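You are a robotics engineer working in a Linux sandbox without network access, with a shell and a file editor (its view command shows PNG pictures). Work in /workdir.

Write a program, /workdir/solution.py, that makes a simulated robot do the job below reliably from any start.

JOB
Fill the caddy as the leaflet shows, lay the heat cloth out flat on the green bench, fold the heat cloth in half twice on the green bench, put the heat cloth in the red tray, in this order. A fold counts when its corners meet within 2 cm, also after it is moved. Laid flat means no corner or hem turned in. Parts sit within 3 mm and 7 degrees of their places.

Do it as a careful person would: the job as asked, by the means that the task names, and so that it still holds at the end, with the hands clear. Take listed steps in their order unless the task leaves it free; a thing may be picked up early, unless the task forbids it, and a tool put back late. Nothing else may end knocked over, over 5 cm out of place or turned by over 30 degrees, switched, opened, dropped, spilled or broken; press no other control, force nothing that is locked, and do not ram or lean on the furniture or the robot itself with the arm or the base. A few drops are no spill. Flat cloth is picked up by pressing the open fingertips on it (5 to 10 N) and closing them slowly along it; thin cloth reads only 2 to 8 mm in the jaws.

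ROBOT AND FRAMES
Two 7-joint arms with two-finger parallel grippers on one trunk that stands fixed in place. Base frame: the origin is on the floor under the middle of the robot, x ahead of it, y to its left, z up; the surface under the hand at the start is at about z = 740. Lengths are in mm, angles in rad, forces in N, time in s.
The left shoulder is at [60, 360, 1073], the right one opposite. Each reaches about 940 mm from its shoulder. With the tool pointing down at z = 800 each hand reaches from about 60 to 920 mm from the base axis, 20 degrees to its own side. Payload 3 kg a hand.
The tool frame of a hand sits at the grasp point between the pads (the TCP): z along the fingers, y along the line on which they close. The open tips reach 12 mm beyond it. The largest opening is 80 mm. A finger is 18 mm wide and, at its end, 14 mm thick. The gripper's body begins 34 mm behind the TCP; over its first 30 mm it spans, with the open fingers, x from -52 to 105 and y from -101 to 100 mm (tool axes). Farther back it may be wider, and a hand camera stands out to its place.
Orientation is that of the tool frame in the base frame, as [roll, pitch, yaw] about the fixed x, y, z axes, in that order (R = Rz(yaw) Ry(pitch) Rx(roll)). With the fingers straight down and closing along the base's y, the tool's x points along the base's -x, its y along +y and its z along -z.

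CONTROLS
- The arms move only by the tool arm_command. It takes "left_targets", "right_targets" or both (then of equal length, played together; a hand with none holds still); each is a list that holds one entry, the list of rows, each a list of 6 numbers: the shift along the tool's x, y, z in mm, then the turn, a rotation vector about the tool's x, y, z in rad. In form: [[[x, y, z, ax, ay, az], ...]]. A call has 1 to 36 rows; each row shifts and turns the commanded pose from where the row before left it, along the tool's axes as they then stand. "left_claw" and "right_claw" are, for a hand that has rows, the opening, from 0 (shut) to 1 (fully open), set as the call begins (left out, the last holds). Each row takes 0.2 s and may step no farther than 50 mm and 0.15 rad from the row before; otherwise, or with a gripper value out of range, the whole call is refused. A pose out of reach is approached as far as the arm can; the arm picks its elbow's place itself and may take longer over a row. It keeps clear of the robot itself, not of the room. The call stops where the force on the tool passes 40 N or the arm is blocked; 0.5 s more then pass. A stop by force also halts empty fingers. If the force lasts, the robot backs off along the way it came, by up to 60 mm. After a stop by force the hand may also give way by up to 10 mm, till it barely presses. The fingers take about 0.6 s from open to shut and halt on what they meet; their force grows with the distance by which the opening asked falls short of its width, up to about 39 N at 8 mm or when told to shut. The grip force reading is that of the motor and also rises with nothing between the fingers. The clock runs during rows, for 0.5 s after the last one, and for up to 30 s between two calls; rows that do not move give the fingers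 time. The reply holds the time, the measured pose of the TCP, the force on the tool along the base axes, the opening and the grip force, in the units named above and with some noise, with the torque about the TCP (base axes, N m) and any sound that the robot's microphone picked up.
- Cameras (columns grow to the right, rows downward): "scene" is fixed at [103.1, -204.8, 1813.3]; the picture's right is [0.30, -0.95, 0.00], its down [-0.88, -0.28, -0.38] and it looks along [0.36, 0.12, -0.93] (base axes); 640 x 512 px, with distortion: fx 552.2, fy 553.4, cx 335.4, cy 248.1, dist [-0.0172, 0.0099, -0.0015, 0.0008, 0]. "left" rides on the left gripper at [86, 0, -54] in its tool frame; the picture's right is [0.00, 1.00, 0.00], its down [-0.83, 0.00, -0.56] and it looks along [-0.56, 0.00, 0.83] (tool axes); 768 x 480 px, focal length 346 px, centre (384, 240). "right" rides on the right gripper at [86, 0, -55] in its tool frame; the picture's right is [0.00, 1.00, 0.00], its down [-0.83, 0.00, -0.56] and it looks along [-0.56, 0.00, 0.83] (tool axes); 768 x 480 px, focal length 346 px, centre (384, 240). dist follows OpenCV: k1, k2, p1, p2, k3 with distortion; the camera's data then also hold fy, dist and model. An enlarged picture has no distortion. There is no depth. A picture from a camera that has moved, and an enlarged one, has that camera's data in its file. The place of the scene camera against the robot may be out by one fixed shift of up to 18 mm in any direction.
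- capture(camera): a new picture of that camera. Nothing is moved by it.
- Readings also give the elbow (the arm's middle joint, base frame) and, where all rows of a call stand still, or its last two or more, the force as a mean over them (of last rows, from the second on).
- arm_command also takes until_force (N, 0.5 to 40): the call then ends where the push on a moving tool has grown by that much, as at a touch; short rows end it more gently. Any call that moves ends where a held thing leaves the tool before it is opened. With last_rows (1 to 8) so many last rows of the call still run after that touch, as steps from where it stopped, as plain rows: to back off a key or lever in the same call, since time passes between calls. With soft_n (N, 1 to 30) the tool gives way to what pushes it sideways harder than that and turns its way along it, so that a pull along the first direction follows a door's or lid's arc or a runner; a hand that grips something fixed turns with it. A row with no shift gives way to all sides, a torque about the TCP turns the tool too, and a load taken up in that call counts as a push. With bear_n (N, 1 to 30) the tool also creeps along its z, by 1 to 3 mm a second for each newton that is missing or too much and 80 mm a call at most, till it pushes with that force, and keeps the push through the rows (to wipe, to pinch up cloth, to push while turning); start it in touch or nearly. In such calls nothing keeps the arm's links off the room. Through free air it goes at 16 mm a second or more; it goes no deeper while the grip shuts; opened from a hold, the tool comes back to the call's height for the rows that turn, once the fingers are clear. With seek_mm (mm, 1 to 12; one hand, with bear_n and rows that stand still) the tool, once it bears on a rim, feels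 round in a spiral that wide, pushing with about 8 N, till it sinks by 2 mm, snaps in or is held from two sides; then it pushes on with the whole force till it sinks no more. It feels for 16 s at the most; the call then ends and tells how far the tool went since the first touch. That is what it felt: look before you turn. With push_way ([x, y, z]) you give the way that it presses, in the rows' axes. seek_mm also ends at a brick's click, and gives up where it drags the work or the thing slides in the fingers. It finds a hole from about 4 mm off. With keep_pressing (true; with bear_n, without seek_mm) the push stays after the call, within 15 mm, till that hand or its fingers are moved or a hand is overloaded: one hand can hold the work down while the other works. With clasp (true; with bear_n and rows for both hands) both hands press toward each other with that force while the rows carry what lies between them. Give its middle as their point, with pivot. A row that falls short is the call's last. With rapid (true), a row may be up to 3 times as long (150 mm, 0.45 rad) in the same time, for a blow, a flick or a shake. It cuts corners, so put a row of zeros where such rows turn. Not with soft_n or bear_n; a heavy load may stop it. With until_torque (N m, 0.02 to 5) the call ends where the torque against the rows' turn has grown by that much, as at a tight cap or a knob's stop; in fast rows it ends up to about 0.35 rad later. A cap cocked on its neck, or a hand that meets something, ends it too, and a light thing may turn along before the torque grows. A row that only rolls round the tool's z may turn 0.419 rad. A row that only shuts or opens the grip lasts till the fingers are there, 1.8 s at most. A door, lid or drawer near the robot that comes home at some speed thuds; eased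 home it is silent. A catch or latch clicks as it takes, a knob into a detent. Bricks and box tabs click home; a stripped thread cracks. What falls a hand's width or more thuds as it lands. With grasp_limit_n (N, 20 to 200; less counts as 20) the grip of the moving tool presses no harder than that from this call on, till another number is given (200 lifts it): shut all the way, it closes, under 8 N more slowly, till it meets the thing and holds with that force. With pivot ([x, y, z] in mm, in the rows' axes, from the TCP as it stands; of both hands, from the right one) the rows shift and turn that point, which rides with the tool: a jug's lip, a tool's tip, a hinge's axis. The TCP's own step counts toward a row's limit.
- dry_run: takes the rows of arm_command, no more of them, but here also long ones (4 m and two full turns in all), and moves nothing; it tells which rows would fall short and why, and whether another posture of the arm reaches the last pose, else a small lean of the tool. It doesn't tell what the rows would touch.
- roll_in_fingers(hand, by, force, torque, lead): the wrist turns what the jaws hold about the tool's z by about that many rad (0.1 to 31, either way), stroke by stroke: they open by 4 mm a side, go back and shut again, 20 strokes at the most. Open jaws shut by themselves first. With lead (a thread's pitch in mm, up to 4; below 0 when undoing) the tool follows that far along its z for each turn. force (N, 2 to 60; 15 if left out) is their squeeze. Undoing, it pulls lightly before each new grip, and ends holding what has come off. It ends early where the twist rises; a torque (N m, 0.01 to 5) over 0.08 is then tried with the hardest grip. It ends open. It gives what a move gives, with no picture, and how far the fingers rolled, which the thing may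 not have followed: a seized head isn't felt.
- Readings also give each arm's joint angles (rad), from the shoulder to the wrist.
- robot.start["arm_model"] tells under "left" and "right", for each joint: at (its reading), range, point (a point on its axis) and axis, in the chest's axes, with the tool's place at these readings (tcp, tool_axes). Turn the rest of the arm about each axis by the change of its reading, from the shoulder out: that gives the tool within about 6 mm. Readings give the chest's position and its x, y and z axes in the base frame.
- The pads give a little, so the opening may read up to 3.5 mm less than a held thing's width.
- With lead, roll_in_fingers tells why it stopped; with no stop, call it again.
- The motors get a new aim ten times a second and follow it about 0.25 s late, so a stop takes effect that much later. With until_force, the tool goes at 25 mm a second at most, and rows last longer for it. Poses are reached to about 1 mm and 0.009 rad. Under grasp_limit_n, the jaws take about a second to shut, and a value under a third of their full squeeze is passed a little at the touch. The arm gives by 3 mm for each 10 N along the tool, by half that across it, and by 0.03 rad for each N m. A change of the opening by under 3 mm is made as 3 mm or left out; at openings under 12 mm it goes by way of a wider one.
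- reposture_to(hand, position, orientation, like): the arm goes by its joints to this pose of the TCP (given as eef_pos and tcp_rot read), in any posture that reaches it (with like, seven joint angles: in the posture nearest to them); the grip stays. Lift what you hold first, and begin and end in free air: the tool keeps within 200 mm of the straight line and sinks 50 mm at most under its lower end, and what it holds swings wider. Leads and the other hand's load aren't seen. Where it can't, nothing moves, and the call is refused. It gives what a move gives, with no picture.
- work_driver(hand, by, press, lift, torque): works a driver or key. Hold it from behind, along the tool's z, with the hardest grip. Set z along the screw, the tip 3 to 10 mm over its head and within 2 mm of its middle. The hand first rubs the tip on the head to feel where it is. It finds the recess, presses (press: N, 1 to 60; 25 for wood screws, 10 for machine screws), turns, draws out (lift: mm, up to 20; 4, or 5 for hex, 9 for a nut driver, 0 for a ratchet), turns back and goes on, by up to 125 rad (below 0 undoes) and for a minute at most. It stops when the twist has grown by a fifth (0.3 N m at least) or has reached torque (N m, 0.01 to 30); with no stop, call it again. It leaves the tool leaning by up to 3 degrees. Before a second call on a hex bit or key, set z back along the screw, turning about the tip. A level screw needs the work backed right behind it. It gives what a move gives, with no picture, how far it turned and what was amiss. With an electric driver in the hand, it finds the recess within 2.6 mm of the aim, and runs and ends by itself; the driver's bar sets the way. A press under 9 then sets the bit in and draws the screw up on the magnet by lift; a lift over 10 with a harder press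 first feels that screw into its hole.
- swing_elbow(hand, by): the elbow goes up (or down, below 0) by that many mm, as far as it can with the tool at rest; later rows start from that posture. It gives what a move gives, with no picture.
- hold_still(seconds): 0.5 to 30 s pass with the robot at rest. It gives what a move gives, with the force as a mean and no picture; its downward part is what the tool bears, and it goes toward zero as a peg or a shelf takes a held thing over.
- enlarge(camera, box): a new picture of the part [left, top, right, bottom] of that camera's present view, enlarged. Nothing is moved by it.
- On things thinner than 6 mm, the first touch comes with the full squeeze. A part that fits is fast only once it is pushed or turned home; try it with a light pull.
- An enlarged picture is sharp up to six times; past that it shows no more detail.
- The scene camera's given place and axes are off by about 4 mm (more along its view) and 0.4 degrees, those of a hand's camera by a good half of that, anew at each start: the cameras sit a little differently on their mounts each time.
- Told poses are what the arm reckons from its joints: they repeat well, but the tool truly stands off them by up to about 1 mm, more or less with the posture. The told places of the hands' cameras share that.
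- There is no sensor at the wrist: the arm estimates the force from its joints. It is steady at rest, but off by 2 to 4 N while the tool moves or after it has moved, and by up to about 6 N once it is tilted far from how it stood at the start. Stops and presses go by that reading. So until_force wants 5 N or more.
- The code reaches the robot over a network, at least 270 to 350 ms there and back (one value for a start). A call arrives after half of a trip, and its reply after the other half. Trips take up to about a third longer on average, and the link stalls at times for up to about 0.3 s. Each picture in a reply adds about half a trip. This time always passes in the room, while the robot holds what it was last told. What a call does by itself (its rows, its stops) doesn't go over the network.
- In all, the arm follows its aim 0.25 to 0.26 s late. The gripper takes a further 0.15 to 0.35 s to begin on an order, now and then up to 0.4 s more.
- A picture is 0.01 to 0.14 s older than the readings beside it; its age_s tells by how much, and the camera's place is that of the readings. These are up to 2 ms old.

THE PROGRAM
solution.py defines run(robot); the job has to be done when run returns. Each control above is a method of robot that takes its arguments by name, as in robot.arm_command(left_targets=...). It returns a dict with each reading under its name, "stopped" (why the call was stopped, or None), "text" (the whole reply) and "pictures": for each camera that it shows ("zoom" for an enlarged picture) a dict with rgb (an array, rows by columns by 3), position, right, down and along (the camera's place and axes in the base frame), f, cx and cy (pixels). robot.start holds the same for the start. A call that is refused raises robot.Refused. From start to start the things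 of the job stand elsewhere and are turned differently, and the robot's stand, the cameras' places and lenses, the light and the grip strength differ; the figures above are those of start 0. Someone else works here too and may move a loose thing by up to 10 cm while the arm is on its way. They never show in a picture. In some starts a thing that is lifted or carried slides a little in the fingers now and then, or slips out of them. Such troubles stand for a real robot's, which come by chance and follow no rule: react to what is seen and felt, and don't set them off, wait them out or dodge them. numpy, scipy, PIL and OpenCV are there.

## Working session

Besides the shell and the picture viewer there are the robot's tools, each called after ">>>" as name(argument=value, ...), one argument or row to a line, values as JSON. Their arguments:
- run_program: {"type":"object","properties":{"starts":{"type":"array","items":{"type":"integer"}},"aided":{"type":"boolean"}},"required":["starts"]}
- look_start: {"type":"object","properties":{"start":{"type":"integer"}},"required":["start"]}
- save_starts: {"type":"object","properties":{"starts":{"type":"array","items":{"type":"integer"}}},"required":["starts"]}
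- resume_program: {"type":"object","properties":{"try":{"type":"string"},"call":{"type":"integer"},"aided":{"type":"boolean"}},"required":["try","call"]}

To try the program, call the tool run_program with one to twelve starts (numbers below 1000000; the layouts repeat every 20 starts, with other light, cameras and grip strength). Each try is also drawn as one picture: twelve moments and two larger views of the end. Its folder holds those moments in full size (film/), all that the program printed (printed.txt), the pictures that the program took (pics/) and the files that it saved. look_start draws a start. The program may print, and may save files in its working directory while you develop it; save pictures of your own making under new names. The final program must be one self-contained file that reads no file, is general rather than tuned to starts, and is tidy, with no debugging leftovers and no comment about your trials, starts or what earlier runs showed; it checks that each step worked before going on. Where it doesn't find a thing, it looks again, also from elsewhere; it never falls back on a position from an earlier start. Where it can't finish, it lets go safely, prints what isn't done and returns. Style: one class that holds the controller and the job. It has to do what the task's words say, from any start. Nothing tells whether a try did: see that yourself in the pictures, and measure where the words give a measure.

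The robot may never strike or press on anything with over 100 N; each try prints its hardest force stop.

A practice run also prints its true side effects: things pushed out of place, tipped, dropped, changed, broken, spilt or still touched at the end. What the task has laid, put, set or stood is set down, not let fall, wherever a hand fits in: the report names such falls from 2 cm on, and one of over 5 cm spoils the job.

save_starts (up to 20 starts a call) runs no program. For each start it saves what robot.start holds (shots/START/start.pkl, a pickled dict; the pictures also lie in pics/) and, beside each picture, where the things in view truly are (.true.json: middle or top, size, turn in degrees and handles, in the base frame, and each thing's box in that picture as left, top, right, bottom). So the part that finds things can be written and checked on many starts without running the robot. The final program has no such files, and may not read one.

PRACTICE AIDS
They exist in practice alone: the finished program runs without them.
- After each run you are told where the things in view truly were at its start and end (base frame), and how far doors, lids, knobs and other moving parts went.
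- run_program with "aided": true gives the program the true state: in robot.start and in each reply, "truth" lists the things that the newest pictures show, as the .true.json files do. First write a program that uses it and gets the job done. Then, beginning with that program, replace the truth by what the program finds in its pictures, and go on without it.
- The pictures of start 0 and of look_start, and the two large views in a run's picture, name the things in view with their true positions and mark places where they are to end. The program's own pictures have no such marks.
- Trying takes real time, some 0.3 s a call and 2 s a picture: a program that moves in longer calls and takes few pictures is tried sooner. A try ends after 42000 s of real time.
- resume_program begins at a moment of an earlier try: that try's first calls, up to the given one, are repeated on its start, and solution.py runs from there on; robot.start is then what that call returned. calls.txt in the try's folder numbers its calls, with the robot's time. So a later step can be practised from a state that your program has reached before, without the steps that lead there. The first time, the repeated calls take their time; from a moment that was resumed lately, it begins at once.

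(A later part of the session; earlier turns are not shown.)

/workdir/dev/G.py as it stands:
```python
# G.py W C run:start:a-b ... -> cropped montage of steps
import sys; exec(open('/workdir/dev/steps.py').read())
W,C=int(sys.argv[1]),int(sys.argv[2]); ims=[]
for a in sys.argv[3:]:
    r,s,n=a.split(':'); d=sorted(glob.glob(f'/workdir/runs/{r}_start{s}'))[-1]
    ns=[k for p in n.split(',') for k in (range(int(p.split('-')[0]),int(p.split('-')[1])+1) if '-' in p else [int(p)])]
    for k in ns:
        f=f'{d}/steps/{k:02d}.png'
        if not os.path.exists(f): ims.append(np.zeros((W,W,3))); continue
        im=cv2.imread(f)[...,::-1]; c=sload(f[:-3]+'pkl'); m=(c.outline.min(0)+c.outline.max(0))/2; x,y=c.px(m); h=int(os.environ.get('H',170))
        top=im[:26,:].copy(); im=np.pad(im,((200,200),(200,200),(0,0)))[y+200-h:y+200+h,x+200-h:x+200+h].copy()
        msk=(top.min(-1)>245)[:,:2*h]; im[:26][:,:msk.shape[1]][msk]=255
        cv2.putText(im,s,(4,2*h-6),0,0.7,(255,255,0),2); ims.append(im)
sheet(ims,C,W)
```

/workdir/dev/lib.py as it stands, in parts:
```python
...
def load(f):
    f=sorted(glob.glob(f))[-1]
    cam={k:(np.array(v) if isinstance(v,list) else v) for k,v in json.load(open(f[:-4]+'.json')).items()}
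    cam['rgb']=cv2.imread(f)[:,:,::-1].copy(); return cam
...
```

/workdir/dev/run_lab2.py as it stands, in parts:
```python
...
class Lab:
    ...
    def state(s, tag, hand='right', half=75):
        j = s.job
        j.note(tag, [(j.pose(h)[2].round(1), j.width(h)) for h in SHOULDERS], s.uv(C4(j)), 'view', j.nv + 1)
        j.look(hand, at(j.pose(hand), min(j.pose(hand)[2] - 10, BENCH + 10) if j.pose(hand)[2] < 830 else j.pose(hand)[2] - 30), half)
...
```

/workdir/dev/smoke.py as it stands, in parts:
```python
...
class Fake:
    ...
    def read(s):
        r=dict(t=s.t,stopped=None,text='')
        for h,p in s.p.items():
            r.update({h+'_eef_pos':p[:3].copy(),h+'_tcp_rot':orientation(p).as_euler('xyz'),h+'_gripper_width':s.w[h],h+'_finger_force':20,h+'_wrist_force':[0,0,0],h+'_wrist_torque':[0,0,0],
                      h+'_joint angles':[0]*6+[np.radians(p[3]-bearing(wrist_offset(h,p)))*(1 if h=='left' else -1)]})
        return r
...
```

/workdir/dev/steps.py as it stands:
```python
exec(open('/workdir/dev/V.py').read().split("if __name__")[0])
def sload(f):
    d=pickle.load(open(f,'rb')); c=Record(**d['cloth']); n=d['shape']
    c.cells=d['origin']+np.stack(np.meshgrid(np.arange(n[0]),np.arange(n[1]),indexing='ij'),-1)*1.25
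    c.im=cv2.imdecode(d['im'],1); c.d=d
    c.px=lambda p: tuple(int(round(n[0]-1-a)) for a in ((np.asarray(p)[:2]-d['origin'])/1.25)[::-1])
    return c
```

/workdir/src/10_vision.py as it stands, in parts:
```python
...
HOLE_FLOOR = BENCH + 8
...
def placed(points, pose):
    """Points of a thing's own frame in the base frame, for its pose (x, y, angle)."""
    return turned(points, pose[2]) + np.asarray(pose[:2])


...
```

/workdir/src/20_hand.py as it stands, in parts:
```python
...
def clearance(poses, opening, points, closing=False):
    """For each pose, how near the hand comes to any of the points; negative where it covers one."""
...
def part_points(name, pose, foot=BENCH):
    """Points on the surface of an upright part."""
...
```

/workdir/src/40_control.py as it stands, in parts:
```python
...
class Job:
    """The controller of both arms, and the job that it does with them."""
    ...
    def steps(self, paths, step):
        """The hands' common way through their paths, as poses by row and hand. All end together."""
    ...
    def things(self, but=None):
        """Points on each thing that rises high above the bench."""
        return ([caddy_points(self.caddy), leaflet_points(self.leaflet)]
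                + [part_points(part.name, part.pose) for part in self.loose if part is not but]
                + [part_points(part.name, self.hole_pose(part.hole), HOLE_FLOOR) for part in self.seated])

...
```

View /workdir/v/a.png

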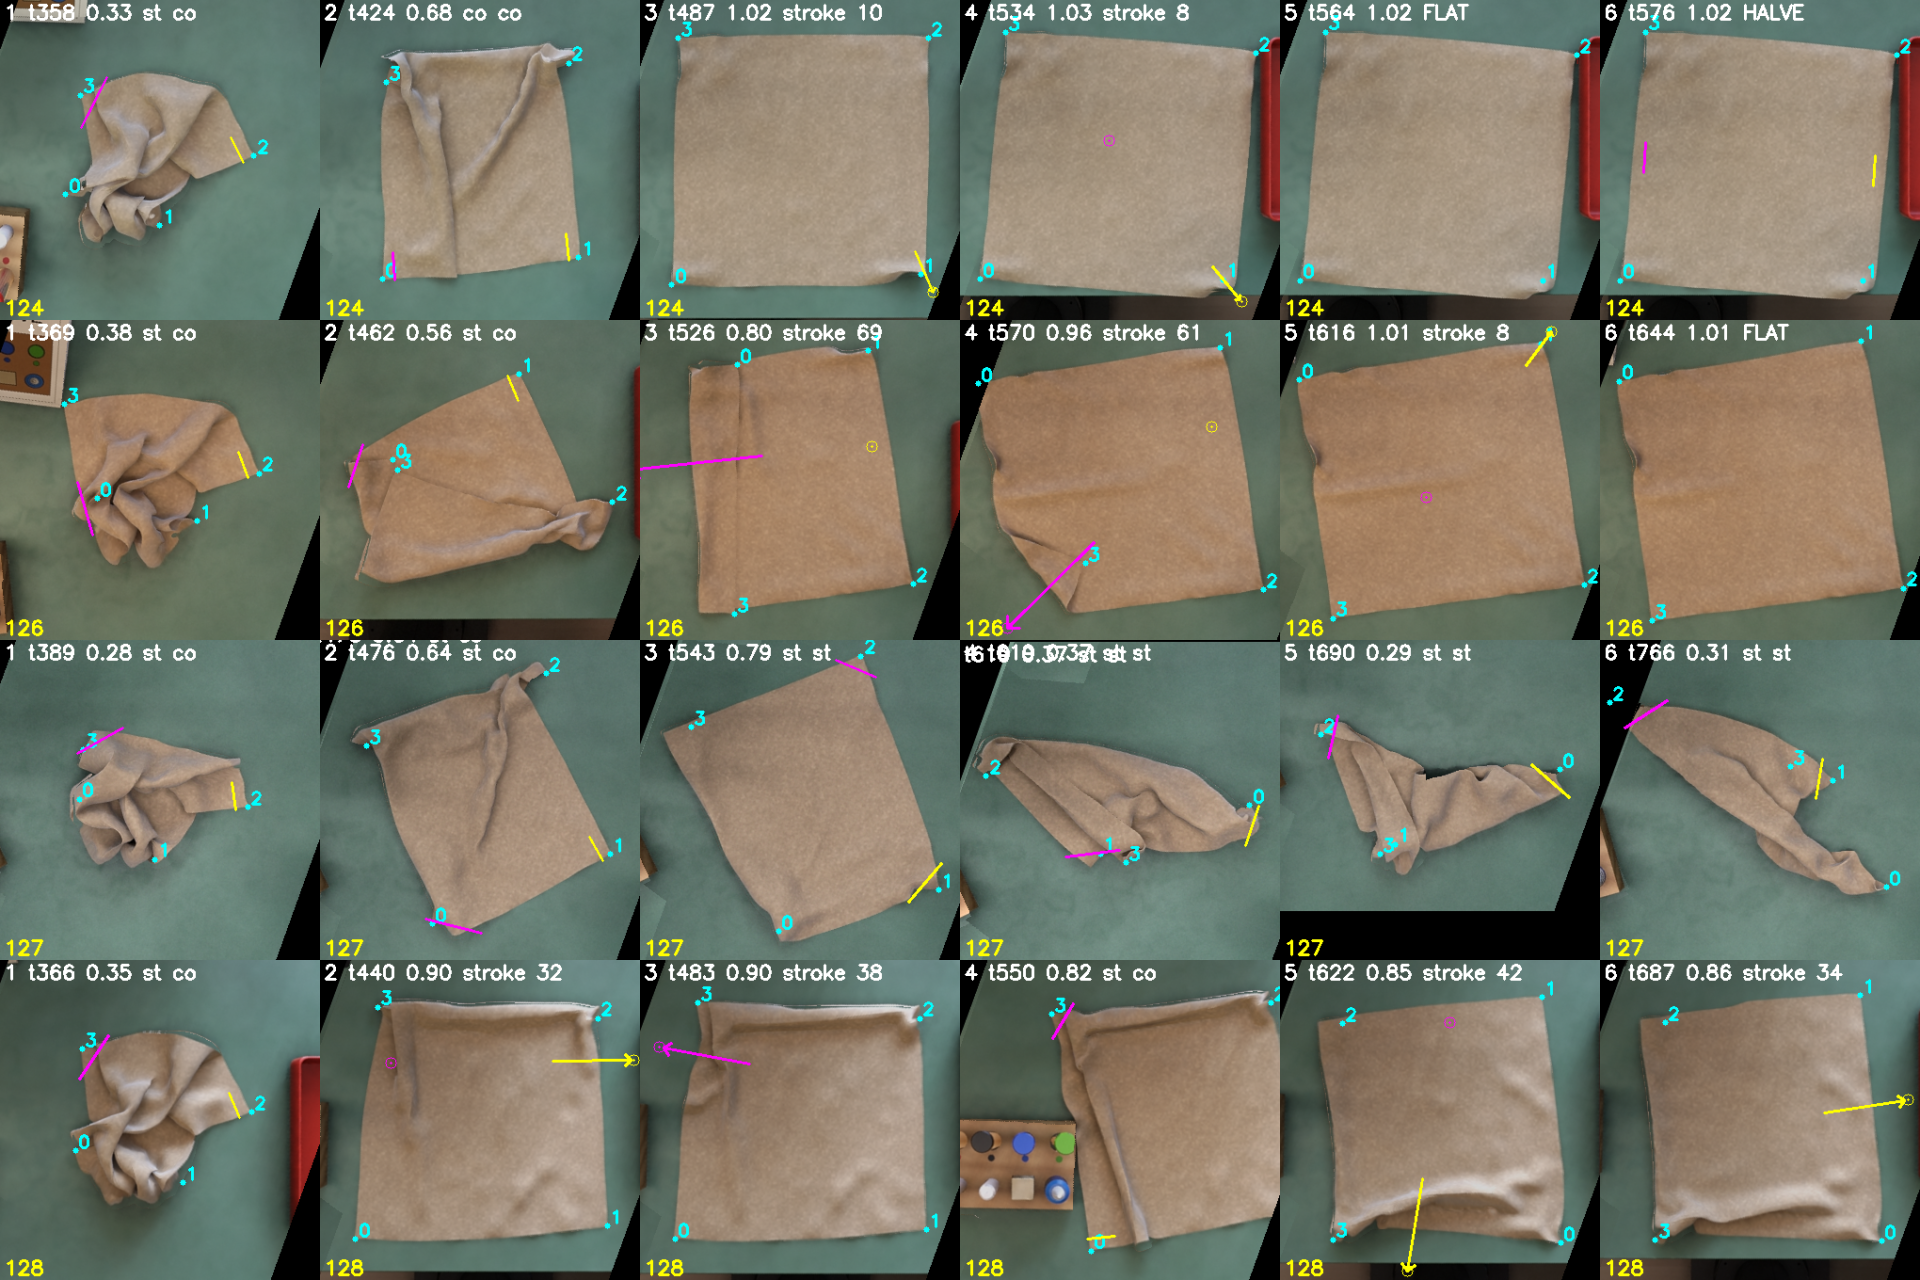

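View /workdir/v/b.png

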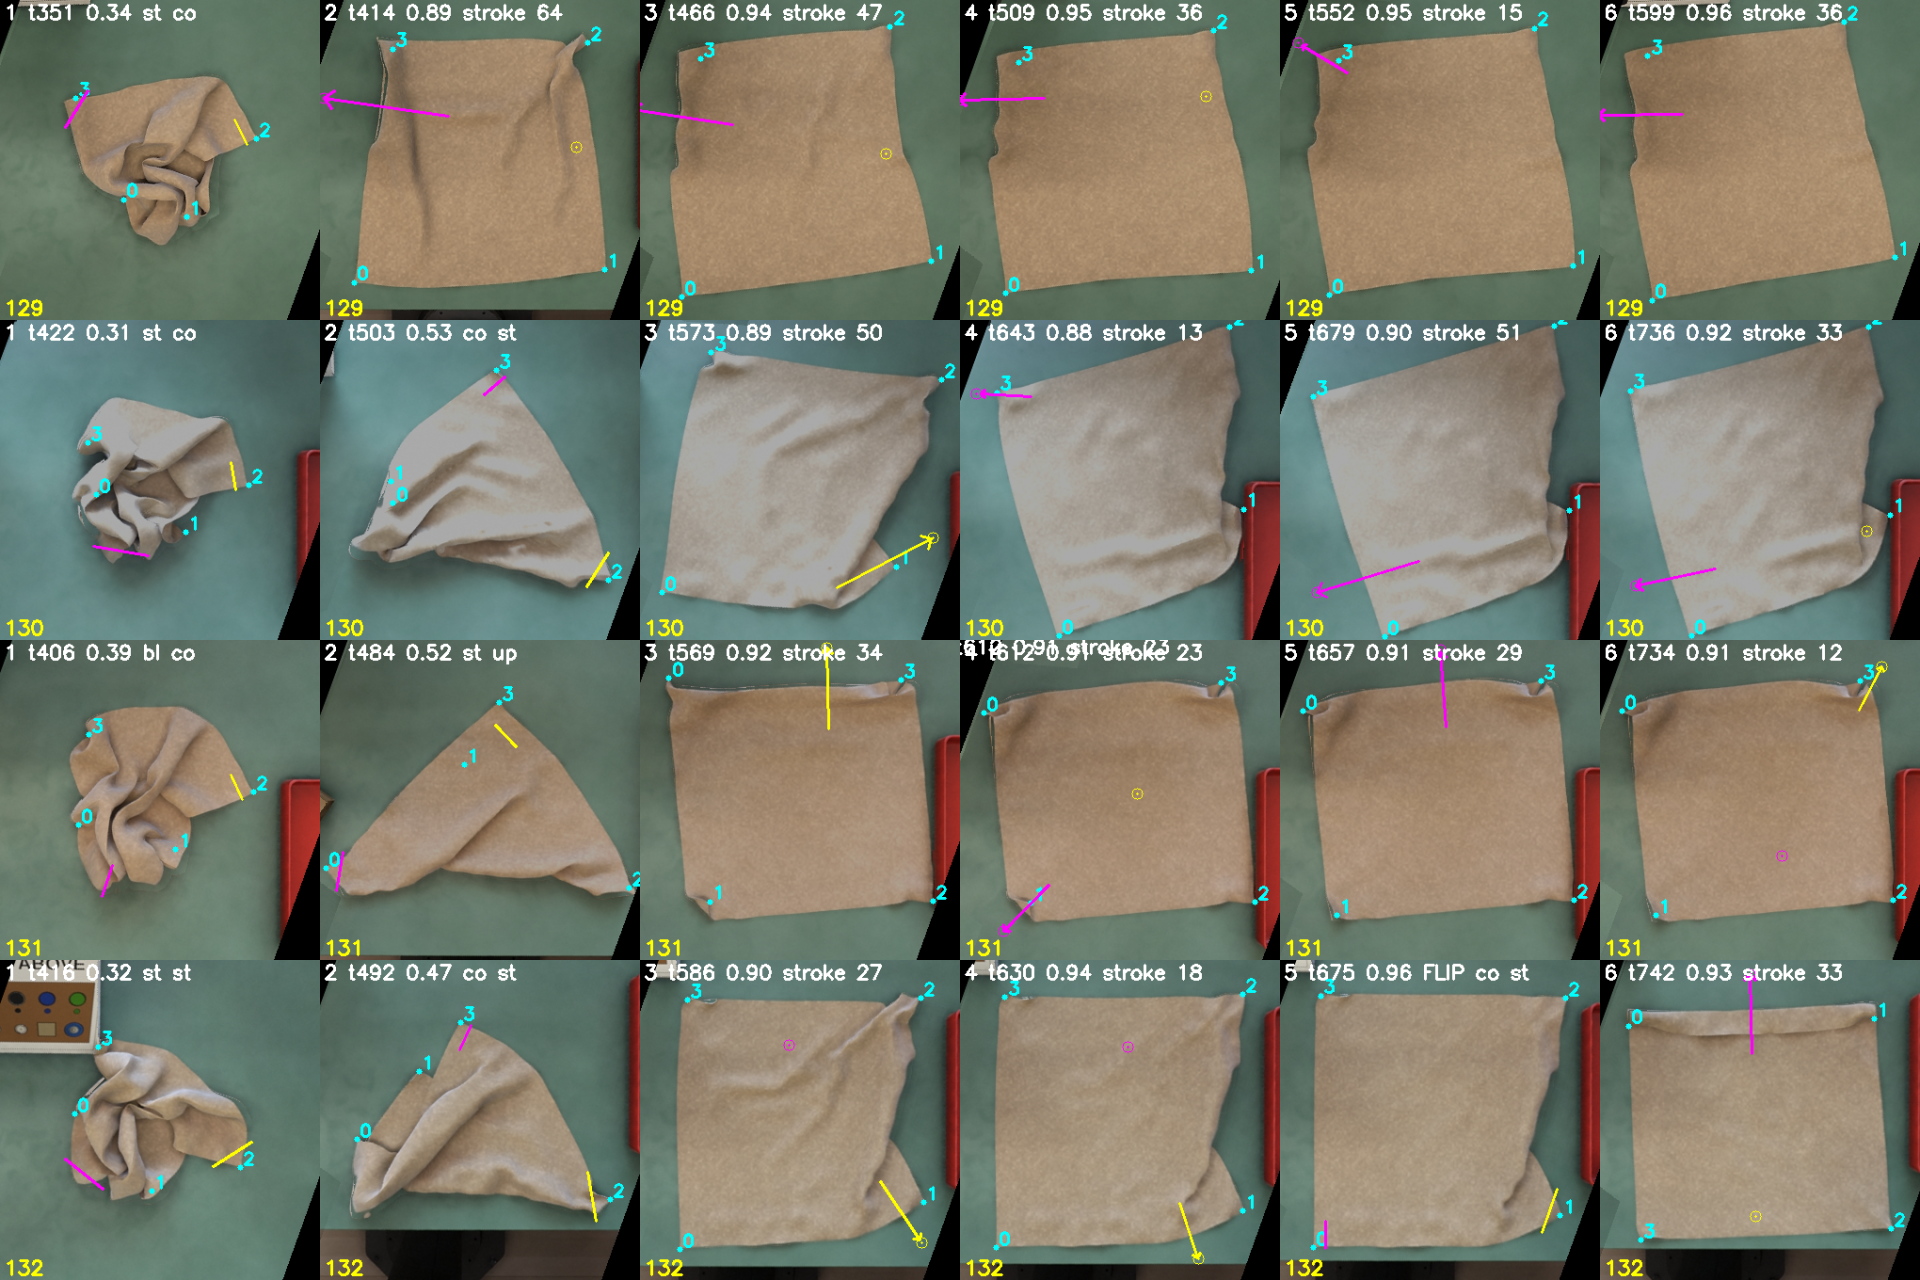

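```bash
cd /workdir && for s in 121 119; do python - <<E
import glob,os,pickle,sys
d='runs/088_start$s'
exec(open('dev/steps.py').read())
t0=os.path.getmtime(d+'/views/001.pkl')
print([(int(sload(f).d['t']),int(os.path.getmtime(f)-t0)) for f in sorted(glob.glob(d+'/steps/*.pkl'))][::2])
E
done; ls runs/088_start118; grep -n "force" runs/088_start118/log.txt | cut -c1-260 | head -20; cat runs/088_start118/printed.txt | tail -5; nproc; free -g | head -2; df -h /workdir | tail -1
```

```text
[(333, 357), (477, 749), (526, 811), (596, 972), (665, 1162)]
[(351, 398), (500, 882), (544, 938), (614, 1086), (733, 1322), (862, 1629), (902, 1674), (973, 1813), (1072, 2002), (1205, 2348), (1342, 2620), (1449, 2724), (1550, 2821), (1662, 2989), (1733, 3073), (1801, 3210), (1871, 3365), (1983, 3560), (2115, 3820), (2202, 3913), (2284, 3999), (2389, 4140), (2492, 4240), (2608, 4435), (2702, 4547), (2787, 4653), (2872, 4750), (2983, 4931)]
calls.txt
film
film.png
log.txt
pics
printed.txt
solution.py
state.pkl
steps
views
160:[1258] move (['stopped in row 12 (left hand): the force on the tool passed its limit at 40 N (the readings are from after the stop); the commanded pose is now the measured one'], [('left', ([601., 123., 775., -75.,   1.,  -0.]), ([613., 124., 765., -75.,  
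184:[1428] move (['stopped in row 12 (left hand): the force on the tool passed its limit at 82 N (the readings are from after the stop); the commanded pose is now the measured one'], [('left', ([597., 104., 786., -75.,   1.,  -0.]), ([617., 108., 765., -75.,  
208:[1588] move (['stopped in row 12 (left hand): the force on the tool passed its limit at 70 N (the readings are from after the stop); the commanded pose is now the measured one'], [('left', ([600., 120., 777., -75.,   0.,  -0.]), ([613., 124., 765., -75.,  
231:[1738] grip ('stopped in row 1 (right hand): the force on the tool passed its limit at 40 N (the readings are from after the stop); the commanded pose is now the measured one', [('right', ([ 421.9, -269.8,  753.8]), ([0. , 0.3, 1.7]), 28.6), ('left', ([495
236:[1757] move (['stopped in row 12 (left hand): the force on the tool passed its limit at 134 N (the readings are from after the stop); the commanded pose is now the measured one'], [('left', ([600., 120., 776., -75.,   0.,  -1.]), ([613., 123., 765., -75., 
270:[1980] move (['stopped in row 12 (left hand): the force on the tool passed its limit at 97 N (the readings are from after the stop); the commanded pose is now the measured one'], [('left', ([602., 120., 776., -75.,   1.,  -0.]), ([612., 124., 765., -75.,  
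280:[2041] grip ('stopped in row 1 (right hand): the force on the tool passed its limit at 40 N (the readings are from after the stop); the commanded pose is now the measured one', [('right', ([ 586.1, -134.1,  752.6]), ([-0.1,  0.2,  0.7]), 16.9), ('left', ([
285:[2061] move (['stopped in row 12 (left hand): the force on the tool passed its limit at 84 N (the readings are from after the stop); the commanded pose is now the measured one'], [('left', ([602., 124., 774., -75.,   0.,  -0.]), ([612., 125., 765., -75.,  
295:[2122] grip ('stopped in row 1 (right hand): the force on the tool passed its limit at 40 N (the readings are from after the stop); the commanded pose is now the measured one', [('right', ([514.9, -18.7, 752.3]), ([ 0.9, -0.9, -0.6]), 41.1), ('left', ([621
306:[2196] grip ('stopped in row 1 (right hand): the force on the tool passed its limit at 40 N (the readings are from after the stop); the commanded pose is now the measured one', [('right', ([ 400.4, -240.8,  752.4]), ([ 1.6, -1.1, -0.9]), 34.5), ('left', ([
2
               total        used        free      shared  buff/cache   available
Mem:               3           0           3           0           0           3
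/dev/vda        252G  8.7G   73G  11% /
```

```bash
cd /workdir && sed -n 120,162p runs/088_start118/log.txt | grep -v "cloth (\|kinds\|pressed" | cut -c1-230 | tr -d "'"; H=208 python dev/G.py 320 6 088:118:13-24
```

```text
[1000] square [520. -60.  15.] 37.61 [ 491. -417.    0.] ATTEMPT 1
[1022] flaws [(([550., -49.]), 153, 6.0), (([381., -80.]), 155, 5.0), (([441.,  75.]), 82, 33.0), (([ 542., -162.]), 77, 8.0), (([495.,  58.]), 12, 25.0), (([313.,  88.]), 10, 29.0)]
[1034] STEP 13 [[583.0, -145.0, 744.0], [581.0, -138.0, 745.0], [387.0, 87.0, 741.0], [376.0, 76.0, 745.0]] {right: (([ 437., -189.,  752.,   64.,    0.,    0.]), 55), left: (([324.,  76., 752., -52.,   0.,   0.]), 53)}
[1050] pinch [(right, (757.0), 3.3, 29.8), (left, (755.2), 2.4, 29.4)]
[1055] hanging (([520.65, -60.25]), (15.040599248782485), (267.0484974681565)) [(2.4, ([-0.4,  1.5,  0.5])), (2.9, ([ 0.3,  0.3, -0.6]))]
[1058] taut 305.78 [(2.4, ([ 1.4, -2.4,  1.9])), (2.9, ([-0.7,  2.7,  0.5]))]
[1058] lay -1 147 360
[1066] laid [2.4, 2.9]
[1088] flaws [(([ 359., -111.]), 163, 12.0), (([ 438., -245.]), 21, 17.0), (([460.,  96.]), 12, 11.0), (([ 562., -221.]), 8, 8.0)]
[1101] STEP 14 [[563.0, -223.0, 746.0], [560.0, -214.0, 746.0], [459.0, 98.0, 748.0], [461.0, 97.0, 747.0]] {right: (([ 545., -214.,  752.,  142.,    0.,    0.]), 60), left: (([ 451.,   78.,  754., -113.,   16.,    0.]), 54)}
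[1114] pinch [(right, (755.4), 2.4, 30.2), (left, (757.9), 3.3, 22.0)]
[1118] hanging (([519.55, -61.  ]), (15.05524041047994), (289.1239353633663)) [(3.3, ([-1.3,  1.2,  1.4])), (2.4, ([ 1.2,  0. , -0.4]))]
[1120] taut 307.51 [(3.3, ([1.1, 0.4, 1. ])), (2.4, ([-0.7, -0.2,  1.8]))]
[1120] lay 1 147 380
[1128] laid [3.3, 2.4]
[1154] flaws [(([685., -16.]), 171, 7.0), (([521., -55.]), 165, 19.0), (([ 668., -182.]), 16, 8.0), (([587., 125.]), 15, 10.0), (([ 728., -166.]), 10, 14.0), (([490., 107.]), 9, 13.0)]
[1166] STEP 15 [[723.0, -170.0, 760.0], [704.0, -148.0, 744.0], [624.0, 145.0, 741.0], [637.0, 139.0, 743.0]] {right: (([ 585., -192.,  752.,   65.,    0.,    0.]), 55), left: (([509.,  95., 755., -36.,  24.,   0.]), 55)}
[1181] pinch [(right, (754.4), 3.7, 23.3), (left, (757.9), 2.9, 30.5)]
[1186] hanging (([521.25, -60.2 ]), (14.828832182829103), (277.02644278119016)) [(2.6, ([-0.7,  1. ,  1.3])), (3.7, ([-0.1,  0.2, -0.7]))]
[1188] taut 306.97 [(2.6, ([ 1.6, -0.9,  1.4])), (3.7, ([0.1, 1.5, 0. ]))]
[1188] lay -1 147 360
[1197] laid [2.6, 3.7]
[1218] flaws [(([350., -93.]), 168, 9.0), (([379.,  78.]), 14, 23.0), (([ 551., -219.]), 12, 10.0)]
[1232] STEP 16 [[551.0, -217.0, 751.0], [536.0, -221.0, 744.0], [456.0, 100.0, 741.0], [430.0, 92.0, 744.0]] {right: (([ 535., -212.,  752.,  147.,    0.,    0.]), 66), left: (([ 445.,   78.,  754., -115.,   16.,    0.]), 62)}
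[1245] pinch [(right, (755.0), 2.9, 30.0), (left, (757.0), 2.9, 27.3)]
[1249] hanging (([520.5 , -59.95]), (14.988480793543829), (284.58209711786157)) [(2.9, ([0.3, 1.3, 1.2])), (2.9, ([-1.5, -0.6, -0.6]))]
[1251] taut 307.31 [(2.9, ([1. , 0.4, 0.4])), (2.9, ([ 0.9,  0.6, -0.1]))]
[1251] lay 1 147 380
[1258] move ([stopped in row 12 (left hand): the force on the tool passed its limit at 40 N (the readings are from after the stop); the commanded pose is now the measured one], [(left, ([601., 123., 775., -75.,   1.,  -0.]), (
[1279] laid one left 2.9
```

View /workdir/v/m.png

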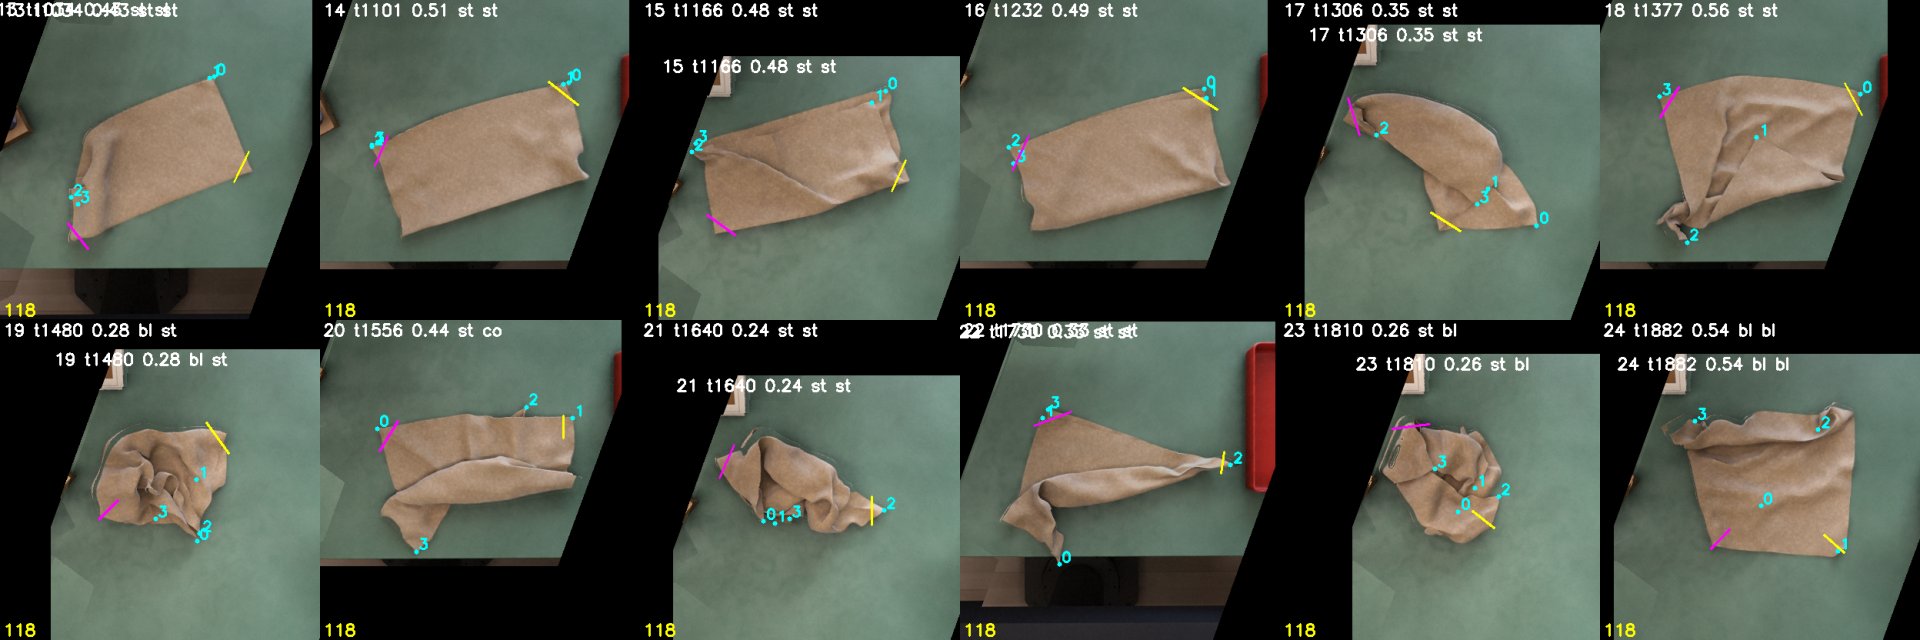

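```bash
cd /workdir && python - <<E
exec(open('dev/steps.py').read())
st=pickle.load(open('runs/088_start118/steps/16.pkl','rb'))['known']; print(st)
import types
s=pickle.load(open('runs/088_start118/state.pkl','rb'))
pts={p.name:part_points(p.name, np.r_[placed(p.hole.place if hasattr(p.hole,'place') else (0,0), s['caddy']),0], HOLE_FLOOR) for p in s['seated']} if 0 else None
j=Job.__new__(Job); vars(j).update(s)
for nm,P in zip(['caddy','leaflet']+[p.name for p in j.seated], j.things()):
    print(nm, P[-1].round(), [clearance(np.array([x,y,z,-75,0,0.]),0,P)[0].round() for x,y,z in ((560,110,812),(580,115,795),(601,123,775),(613,124,765))])
E
sed -n 1,400p src/50_caddy.py | grep -n "def " ; grep -n "def " src/10_vision.py | tr '\n' ' ' | cut -c1-2500
```

```text
{'caddy': array([500.4 , 248.4 , 298.39]), 'leaflet': array([714., 290.,   0.]), 'bench': array([[ 275., -565.],
       [ 970., -565.],
       [ 970.,  655.],
       [ 275.,  655.]]), 'tray': array([ 491., -417.,    0.]), 'square': array([520., -60.,  15.])}
4:    def survey(self, shift=0.0):
20:    def calibrate_camera(self):
32:    def room_at(self, cells):
38:    def find_loose(self, views, names):
48:    def failed_at(self, pose):
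52:    def hole_pose(self, hole):
55:    def fill_caddy(self):
86:    def empty_slots(self):
97:    def seat_part(self, slot):
115:    def free_spot(self):
123:    def plan_transfer(self, part, goal, floor):
132:    def move_aside(self, part):
137:    def pick_part(self, part, plan):
152:    def take(self, part, grip, foot):
166:    def holds(self, part):
169:    def foot(self, part):
174:    def carry(self, part, place, height, pose):
180:    def lower(self, part, place, height, pose):
185:    def let_go(self):
189:    def set_down(self, part, pitch, upright=True):
209:    def right_part(self, views, name):
228:    def inspect_lying(self, name, rough):
237:    def handle_lying(self, part):
253:    def refit_caddy(self, part):
255:        def view_of(half):
272:    def insert_part(self, part, plan, hole):
301:    def is_seated(self, name, hole):
58:def heading(angle): 64:def bearing(vector): 68:def wrap(angle, period=360): 72:def norm(vector): 76:def unit(vector): 80:def across(vector): 85:def turned(points, angle): 91:def placed(points, pose): 96:def at(points, height): 101:def ring(radius, count=32, square=False): 111:def box(pose, low, high): 116:def gap(corners, points): 123:def grid(low, high, step): 130:def tints(rgb): 136:def make_view(picture, tool, opening): 151:def hide(view, points): 157:def mount(view, error): 164:def project(view, points): 169:def unproject(view, pixels, height): 176:def sample(view, image, points): 184:def colour_cast(views): 193:def coloured(view, name): 204:def blend(views, name, points): 211:def grown(mask, radius): 218:def opened(mask, radius): 222:def largest(mask): 228:def match_pattern(cells, maps, pattern, angles): 247:def match_colour(views, name, heights, weights, cells, angles, bench): 254:def find_edges(view, points, normals, reach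, darker=False): 272:def fit_outline(views, outline, pose, reaches, darker=False): 297:def caddy_outline(_, pose): 308:def caddy_weights(points): 316:def find_caddy(views, bench, low, high): 323:def calibrate(views, pose): 325:    def misfit(values): 348:def dot_colours(views, pose): 358:def part_outline(view, part, places, angle=0.0, foot=BENCH): 374:def part_scores(views, name, places, angle=0.0, foot=BENCH): 393:def find_parts(views, name, places, count=1, apart=22, foot=BENCH): 414:def fit_part(view, name, pose, foot=BENCH): 416:    def outline(seen_from, trial): 425:def top_shows(views, name, pose, foot): 431:def find_lying(views, name, cells, allowed=True): 442:    def pattern(local): 447:    def outline(_, pose): 455:def top_forward(view, name, pose): 459:    def top_likeness(trial): 472:def find_leaflet(views, bench): 474:    def weights(points): 482:def find_tray(views, bench): 483:    def weights(points): 490:def find_bench(views): 498:def heap(views, cells): Traceback (most recent call last):
  File "<stdin>", line 6, in <module>
NameError: name 'Job' is not defined
```

```bash
cd /workdir && cat dev/V.py | head -12; python - <<E
exec(open('solution.py').read().split('# ---- dev hooks')[0])
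import pickle
class U(pickle.Unpickler):
    def find_class(s,m,n):
        return globals()[n] if n in globals() and not m.startswith(('numpy','scipy')) else super().find_class(m,n)
s=U(open('runs/088_start118/state.pkl','rb')).load()
j=Job.__new__(Job); vars(j).update(s)
for nm,P in zip(['caddy','leaflet']+[p.name for p in j.seated], j.things()):
    print(nm, P[-1].round(), [clearance(np.array([x,y,z,-75,0,0.]),0,P)[0].round() for x,y,z in ((560,110,812),(580,115,795),(601,123,775),(613,124,765))])
E
cat src/50_caddy.py
```

```text
import sys,glob,pickle,time,os
sys.path.insert(0,'/workdir/dev')
for _f in sorted(glob.glob('/workdir/src/[123]*.py')): exec(open(_f).read())
np.set_printoptions(precision=2,suppress=True,linewidth=200)
def rundir(r): return sorted(glob.glob(f'/workdir/runs/{r}'))[-1] if glob.glob(f'/workdir/runs/{r}') else sorted(glob.glob(f'/workdir/runs/{r}*'))[-1]
def vload(r,n):
    d=pickle.load(open(f'{rundir(r)}/views/{n:03d}.pkl','rb')); p,A=d['told']
    v=make_view(dict(rgb=cv2.imdecode(d['png'],1),position=p,right=A[:,0],down=A[:,1],along=A[:,2],f=d['focal'],cx=d['centre'][0]+.5,cy=d['centre'][1]+.5),(d['pose'][:3],orientation(d['pose'])),d['width'])
    v.cast=d['cast']; mount(v,d['err']); v.d=d; v.n=n; return v
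def nviews(r): return len(glob.glob(f'{rundir(r)}/views/*.pkl'))
def sheet(ims,cols,W,name='/workdir/v/m.png'):
    ims=[cv2.resize(np.clip(i,0,255).astype(np.uint8),(W,int(i.shape[0]*W/i.shape[1])),interpolation=cv2.INTER_AREA) for i in ims]; H=max(i.shape[0] for i in ims)
caddy [589. 200. 774.] [np.float64(59.0), np.float64(59.0), np.float64(47.0), np.float64(40.0)]
leaflet [906. 506. 763.] [np.float64(60.0), np.float64(67.0), np.float64(36.0), np.float64(22.0)]
red [495. 317. 862.] [np.float64(60.0), np.float64(60.0), np.float64(60.0), np.float64(60.0)]
black [515. 280. 862.] [np.float64(60.0), np.float64(60.0), np.float64(60.0), np.float64(60.0)]
blue [535. 243. 862.] [np.float64(18.0), np.float64(19.0), np.float64(21.0), np.float64(30.0)]
green [555. 206. 862.] [np.float64(-1.0), np.float64(-11.0), np.float64(-4.0), np.float64(8.0)]
candle [447. 288. 833.] [np.float64(60.0), np.float64(60.0), np.float64(60.0), np.float64(60.0)]
candle [466. 253. 833.] [np.float64(60.0), np.float64(60.0), np.float64(60.0), np.float64(60.0)]
block [485. 218. 798.] [np.float64(66.0), np.float64(59.0), np.float64(63.0), np.float64(71.0)]
glue [504. 182. 836.] [np.float64(31.0), np.float64(41.0), np.float64(46.0), np.float64(45.0)]

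    # ------------------------------------------------------------ filling the caddy

    def survey(self, shift=0.0):
        """Views of the whole work area, with the bench, the leaflet, the tray and the caddy found in them."""
        views = [self.look_from((x - shift / 2, y + shift), 1230, pitch) for x, y, pitch in (
            (450, -20, 34), (450, 250, 34), (450, 520, 34), (570, 540, 15), (570, 300, 15), (570, 60, 15))]
        self.cameras['left'].cast = colour_cast(views)
        for view in views:
            view.cast = self.cameras['left'].cast
        self.bench = find_bench(views)
        self.leaflet = find_leaflet(views, self.bench)
        self.tray = find_tray(views, self.bench)
        self.parking['right'][1] = max(self.tray[1] - 60, -480)
        self.caddy, _ = find_caddy(views, self.bench, (220, -250), (900, 720))
        cells = grid((200, -300), (900, 700), 10).reshape(-1, 2)
        self.covered = cells[blend(views, 'bench', at(cells, BENCH))[0] < 0.3]
        return views

    def calibrate_camera(self):
        """Use the caddy as a target, to learn how the left camera truly sits on its mount."""
        views = []
        for yaw, side, height in ((0, -90, 1040), (0, 50, 930), (-90, 0, 930), (-180, 0, 930)):
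            self.reach('left', tool_pose(placed((-25, side), (*self.caddy[:2], yaw)), height, yaw), 930, opening=80)
            views.append(self.look('left', at(self.caddy, CADDY_TOP), 90))
        fit = calibrate(views, self.caddy)
        if fit is None:
            return None
        self.cameras['left'].error, self.caddy = fit
        return dot_colours(views, self.caddy)

    def room_at(self, cells):
        """How far places are from the caddy, the leaflet and the tray."""
        return np.min([gap(box(self.caddy, np.negative(CADDY_HALF), CADDY_HALF), cells),
                       gap(box(self.leaflet, (0, -210), (193, 210)), cells),
                       gap(box(self.tray, (-115, -115), (115, 115)), cells)], 0)

    def find_loose(self, views, names):
        """Find the named parts where they stand on the bench."""
        cells = grid((200, -400), (900, 720), 2.5).reshape(-1, 2)
        cells = cells[(gap(self.bench, cells) < 0) & (self.room_at(cells) > 8)]
        for view in views:
            mount(view, self.cameras['left'].error)
        self.loose = [Record(name=name, pose=pose, sure=score > 0.5 and not self.failed_at(pose))
                      for name in dict.fromkeys(names)
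                      for pose, score in find_parts(views, name, cells, names.count(name)) if score > 0.28]

    def failed_at(self, pose):
        """Whether a close look or a grip has already failed at about this place or tool pose."""
        return any(len(other) == len(pose) and norm((other - pose)[[0, 1, *range(3, len(pose))]]) < 30 for other in self.failures)

    def hole_pose(self, hole):
        return np.append(placed(hole, self.caddy), self.caddy[2])

    def fill_caddy(self):
        """Tubes by the dots at their holes, then the candles, the block and the glue."""
        for shift in (0, 50, -50):
            views = self.survey(shift)
            colours = self.calibrate_camera()
            if colours:
                break
        else:
            raise Unfinished('the caddy was not found')
        places = dict(zip(colours, TUBE_HOLES))
        waiting = [Record(name=name, hole=hole, step=step, failures=0) for name, hole, step in zip(
            TUBE_COLOURS + ('candle', 'candle', 'block', 'glue'),
            [places[colour] for colour in TUBE_COLOURS] + CANDLE_HOLES + [BLOCK_HOLE, GLUE_HOLE],
            (1, 1, 1, 1, 2, 2, 3, 4))]
        self.find_loose(views, [slot.name for slot in waiting])
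        while waiting:
            slot = min(waiting, key=lambda slot: (slot.step, slot.failures // 3))
            if self.seat_part(slot):
                waiting.remove(slot)
                self.seated.append(slot)
                waiting = waiting or self.empty_slots()
                if len(self.loose) >= len(waiting):
                    continue
            slot.failures += 1
            if slot.failures > 8:
                raise Unfinished(f'the {slot.name} part could not be put in the caddy')
            views = self.survey(40 * (slot.failures % 3 - 1))
            self.find_loose(views, [slot.name for slot in waiting])
            if slot in waiting and not any(part.sure for part in self.loose if part.name == slot.name):
                self.right_part(views, slot.name)

    def empty_slots(self):
        """Look down on the caddy, and give back the slots in which no part shows."""
        self.loose, empty = [], self.seated
        for shift in ((0, 0), (-50, 40), (-50, -40)):
            views = [self.look_from(self.caddy[:2] + shift, 1200, target=at(self.caddy, CADDY_TOP + 50), half=110)]
            empty = [slot for slot in empty if top_shows(views, slot.name, self.hole_pose(slot.hole), HOLE_FLOOR) < 0.3]
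            if not empty:
                break
        self.seated = [slot for slot in self.seated if slot not in empty]
        return empty

    def seat_part(self, slot):
        """Take a part to its hole, by way of a free spot on the bench if one grip will not do."""
        parts = [part for part in self.loose if part.name == slot.name]
        if not parts:
            return False
        part = max(parts, key=lambda part: (
            part.sure, clearance(tool_pose(part.pose, 810), 30, self.obstacles(part))[0]))
        plan = self.plan_transfer(part, self.hole_pose(slot.hole), HOLE_FLOOR)
        if plan is None and self.move_aside(part):
            plan = self.plan_transfer(part, self.hole_pose(slot.hole), HOLE_FLOOR)
        if not (plan and self.pick_part(part, plan)):
            return False
        if self.insert_part(part, plan, slot.hole):
            return True
        if self.holds(part):
            self.set_down(part, plan.place[4])
        return False

    def free_spot(self):
        """A pose on the bench, in easy reach and clear of everything, turned as the caddy is."""
        cells = grid((250, -200), (750, 700), 20).reshape(-1, 2)
        cells = cells[np.abs(norm(cells - SHOULDERS['left'][:2]) - 480) < 100]
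        room = np.minimum(KDTree(np.vstack([self.obstacles()[:, :2], self.covered])).query(cells)[0],
                          -gap(self.bench, cells))
        return np.append(cells[(np.minimum(room, 140) - 0.05 * norm(cells - self.caddy[:2])).argmax()], self.caddy[2])

    def plan_transfer(self, part, goal, floor):
        """The best way to take a part to a goal that the arm can follow, or None."""
        for plan in plan_transfers(part.name, part.pose, goal, floor, self.obstacles(part)):
            path = np.vstack([self.way('left', self.pose('left'), plan.pick, 930),
                              self.way('left', plan.pick, plan.place, plan.carry)])
            if self.can_follow({'left': path}):
                return plan
        return None

    def move_aside(self, part):
        """Stand a part on a free spot."""
        plan = self.plan_transfer(part, self.free_spot(), BENCH)
        return bool(plan) and self.pick_part(part, plan) and self.set_down(part, plan.place[4])

    def pick_part(self, part, plan):
        """Look closely at a standing part and grip it."""
        kind = PARTS[part.name]
        above = raised(plan.pick, max(895, BENCH + kind.height + 65))
        for stand in (above, within_reach('left', above[None] + (0, 0, 30, np.sign(-40 - above[3]) * 50, 0, 0))[0]):
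            self.reach('left', stand, 930, 2 * kind.radius + 14)
            pose, sure = fit_part(self.look('left', at(part.pose, BENCH + kind.height / 2), 70), part.name, part.pose)
            self.note('fit', part.name, pose, sure)
            if sure > 0.52:
                yaw = plan.pick[3] + (wrap(pose[2] - plan.pick[3], 90) if kind.square else 0)
                grip = tool_pose(pose[:2] + heading(yaw) * plan.shift, plan.pick[2], yaw, plan.pick[4])
                return self.move({'left': raised(grip, above[2] - 10)}) and self.take(part, grip, at(pose, BENCH))
        self.failures.append(part.pose)
        return False

    def take(self, part, grip, foot):
        """Come down on a part and grip it. Notes where its foot then is in the tool's frame."""
        opening = self.width('left')
        if not self.move({'left': grip}, step=22, rest=1):
            return False
        self.grip(['left'], 0)
        if not self.holds(part):
            self.grip(['left'], opening)
            return False
        tcp, turn = self.tool('left')
        part.foot = turn.inv().apply(foot - tcp) * (1, 0, 1)
        self.loose = [other for other in self.loose if other is not part]
        return True

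    def holds(self, part):
        return abs(self.width('left') - 2 * PARTS[part.name].radius + 1) < 3

    def foot(self, part):
        """Where the foot of the held part is."""
        tcp, turn = self.tool('left')
        return tcp + turn.apply(part.foot)

    def carry(self, part, place, height, pose):
        """Bring the held part over a place. False if it is no longer in the fingers."""
        goal = pose_with(part.foot, at(place, height), pose)
        self.travel('left', goal, goal[2] - height + CARRY)
        return self.holds(part)

    def lower(self, part, place, height, pose):
        """Lower the foot of the held part toward a place and height, till it touches."""
        self.move({'left': pose_with(part.foot, at(place, height), pose)}, step=5, until_force=6)
        self.note('depth', self.foot(part)[2], self.force('left'), self.width('left'))

    def let_go(self):
        self.grip(['left'], self.width('left') + 5)
        self.move({'left': raised(self.pose('left'), 930)}, step=22)

    def set_down(self, part, pitch, upright=True):
        """Put the held part on a free spot of the bench, with the hand at a pitch."""
        spot, now = self.free_spot(), self.pose('left')
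        height = pose_with(part.foot, at(spot, BENCH), tool_pose(spot, 0, 0, pitch))[2]
        poses, room, cost = grip_options(part.name, spot, height, pitch, 0, 40, self.obstacles())
        cost = cost - np.minimum(room, 30) + 0.05 * np.abs(poses[:, 3] - bearing(spot[:2] - SHOULDERS['left'][:2]) + 75)
        for pose in poses[np.argsort(cost)[:np.sum(room > 8)]][::1 if PARTS[part.name].square else 4]:
            if self.can_follow({'left': self.way('left', now, pose, height - BENCH + CARRY)}):
                break
        else:
            raise Unfinished(f'there is no place to set the {part.name} part down')
        if not self.carry(part, spot, BENCH + 30, pose):
            return False
        self.lower(part, spot, BENCH - 10, pose)
        part.pose, part.sure = np.append(self.foot(part)[:2], spot[2]), True
        self.let_go()
        if upright:
            self.loose.append(part)
        return True

    def right_part(self, views, name):
        """Look for a part that lies on the bench, and stand it up."""
        doubtful = [part for part in self.loose if part.name == name]
        self.loose = [part for part in self.loose if part.name != name]
        cells = grid((200, -250), (900, 720), 3)
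        allowed = (gap(self.bench, cells) < 10) & (self.room_at(cells) > 3) & ~heap(views, cells)
        for part in self.loose:
            allowed &= (norm(cells - part.pose[:2]) > 25) | (not part.sure)
        for _ in range(3):
            part = Record(name=name, pose=find_lying(views, name, cells, allowed)[0])
            allowed &= norm(cells - part.pose[:2]) > 45
            for _ in range(3):
                part.pose = self.inspect_lying(name, part.pose)
                if part.pose is None:
                    break
                if self.handle_lying(part):
                    return
        self.loose += doubtful

    def inspect_lying(self, name, rough):
        """The pose of a lying part from close above, or None if it is not there."""
        yaw = bearing(rough[:2] - SHOULDERS['left'][:2])
        view = self.look_from(rough, 1100, yaw=yaw, target=at(rough, BENCH), half=110)
        cells = grid(rough[:2] - 100, rough[:2] + 100, 1.5)
        pose, score = find_lying([view], name, cells, (self.room_at(cells) > 3) & ~heap([view], cells))
        self.note('lying', name, pose, score)
        return top_forward(view, name, pose) if score > 0.45 else None

    def handle_lying(self, part):
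        """Stand a lying part up (then True), or else make room around it."""
        for plan in plan_rightings(part.name, part.pose, self.obstacles()):
            if not self.failed_at(plan.pick) and self.can_follow({'left': self.way('left', self.pose('left'), plan.pick, 960)}):
                self.note('righting', plan)
                if (self.travel('left', raised(plan.pick, 900), 960, 2 * PARTS[part.name].radius + 16)
                        and self.take(part, plan.pick, plan.foot)):
                    return self.set_down(part, plan.pitch, plan.upright) and plan.upright
                self.failures.append(plan.pick)
                self.reset_posture('left')
                return False
        near = [other for other in self.loose if norm(other.pose[:2] - part.pose[:2]) < 150]
        if near:
            self.move_aside(min(near, key=lambda other: norm(other.pose[:2] - part.pose[:2])))
        return False

    def refit_caddy(self, part):
        """Measure the caddy again, with a part in the hand. False if it was not where it had been."""
        def view_of(half):
            view = self.look('left', at(self.caddy, CADDY_TOP), half)
            hide(view, self.foot(part) + list(product((-17, 17), (-17, 17), (-15, PARTS[part.name].height))))
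            return view

        view = view_of(100)
        for slot in self.seated:
            hide(view, part_points(slot.name, self.hole_pose(slot.hole), HOLE_FLOOR))
        pose, share = fit_outline([view], caddy_outline, self.caddy, (6, 4, 2, 1.2), True)
        self.note('caddy', pose - self.caddy, share)
        if share > 0.55:
            self.caddy = pose
            return True
        self.move({'left': within_reach('left', raised([self.pose('left')], 1120))}, rest=1)
        self.caddy, _ = find_caddy([view_of(500)], self.bench, self.caddy[:2] - 240, self.caddy[:2] + 240)
        return False

    def insert_part(self, part, plan, hole):
        """Carry the held part over its hole, aim, and lower it till it stands in it."""
        planned = self.caddy[2]
        for _ in range(3):
            back = heading(plan.place[3]) * min(plan.place[4], 0) * 4  # keeps the caddy in view
            if not self.carry(part, self.hole_pose(hole)[:2] + back, CARRY, plan.place):
                return False
            if self.refit_caddy(part):
                break
        else:
            return False
        pose = plan.place + (0, 0, 0, wrap(self.caddy[2] - planned), 0, 0)
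        place = self.hole_pose(hole)
        if not (self.move({'left': [pose_with(part.foot, at(place, height), pose)
                                    for height in (CARRY, CADDY_TOP + 30)]}, step=22)
                and self.move({'left': pose_with(part.foot, at(place, CADDY_TOP + 18), pose)}, step=6, rest=1)):
            return False
        for seek in (3, 6, 0):
            self.lower(part, place, HOLE_FLOOR + (plan.drop or -5), pose)
            held = self.holds(part)
            if not held or self.foot(part)[2] < CADDY_TOP - 6:
                self.let_go()
                return held or self.is_seated(part.name, hole)
            if seek:
                down = orientation(pose).inv().apply(-UP).tolist()
                self.grip(['left'], 0, rows=3, bear_n=8, seek_mm=seek, push_way=down)
                place = self.foot(part)
        return False

    def is_seated(self, name, hole):
        """Whether the hand's camera, from where it is, shows the part standing on the hole's floor."""
        pose = self.hole_pose(hole)
        view = self.look('left', at(pose, HOLE_FLOOR + PARTS[name].height / 2), 80)
        fit, sure = fit_part(view, name, pose, HOLE_FLOOR)
        self.note('seated', name, fit - pose, sure)
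        return sure > 0.45 and norm(fit[:2] - pose[:2]) < 3
```

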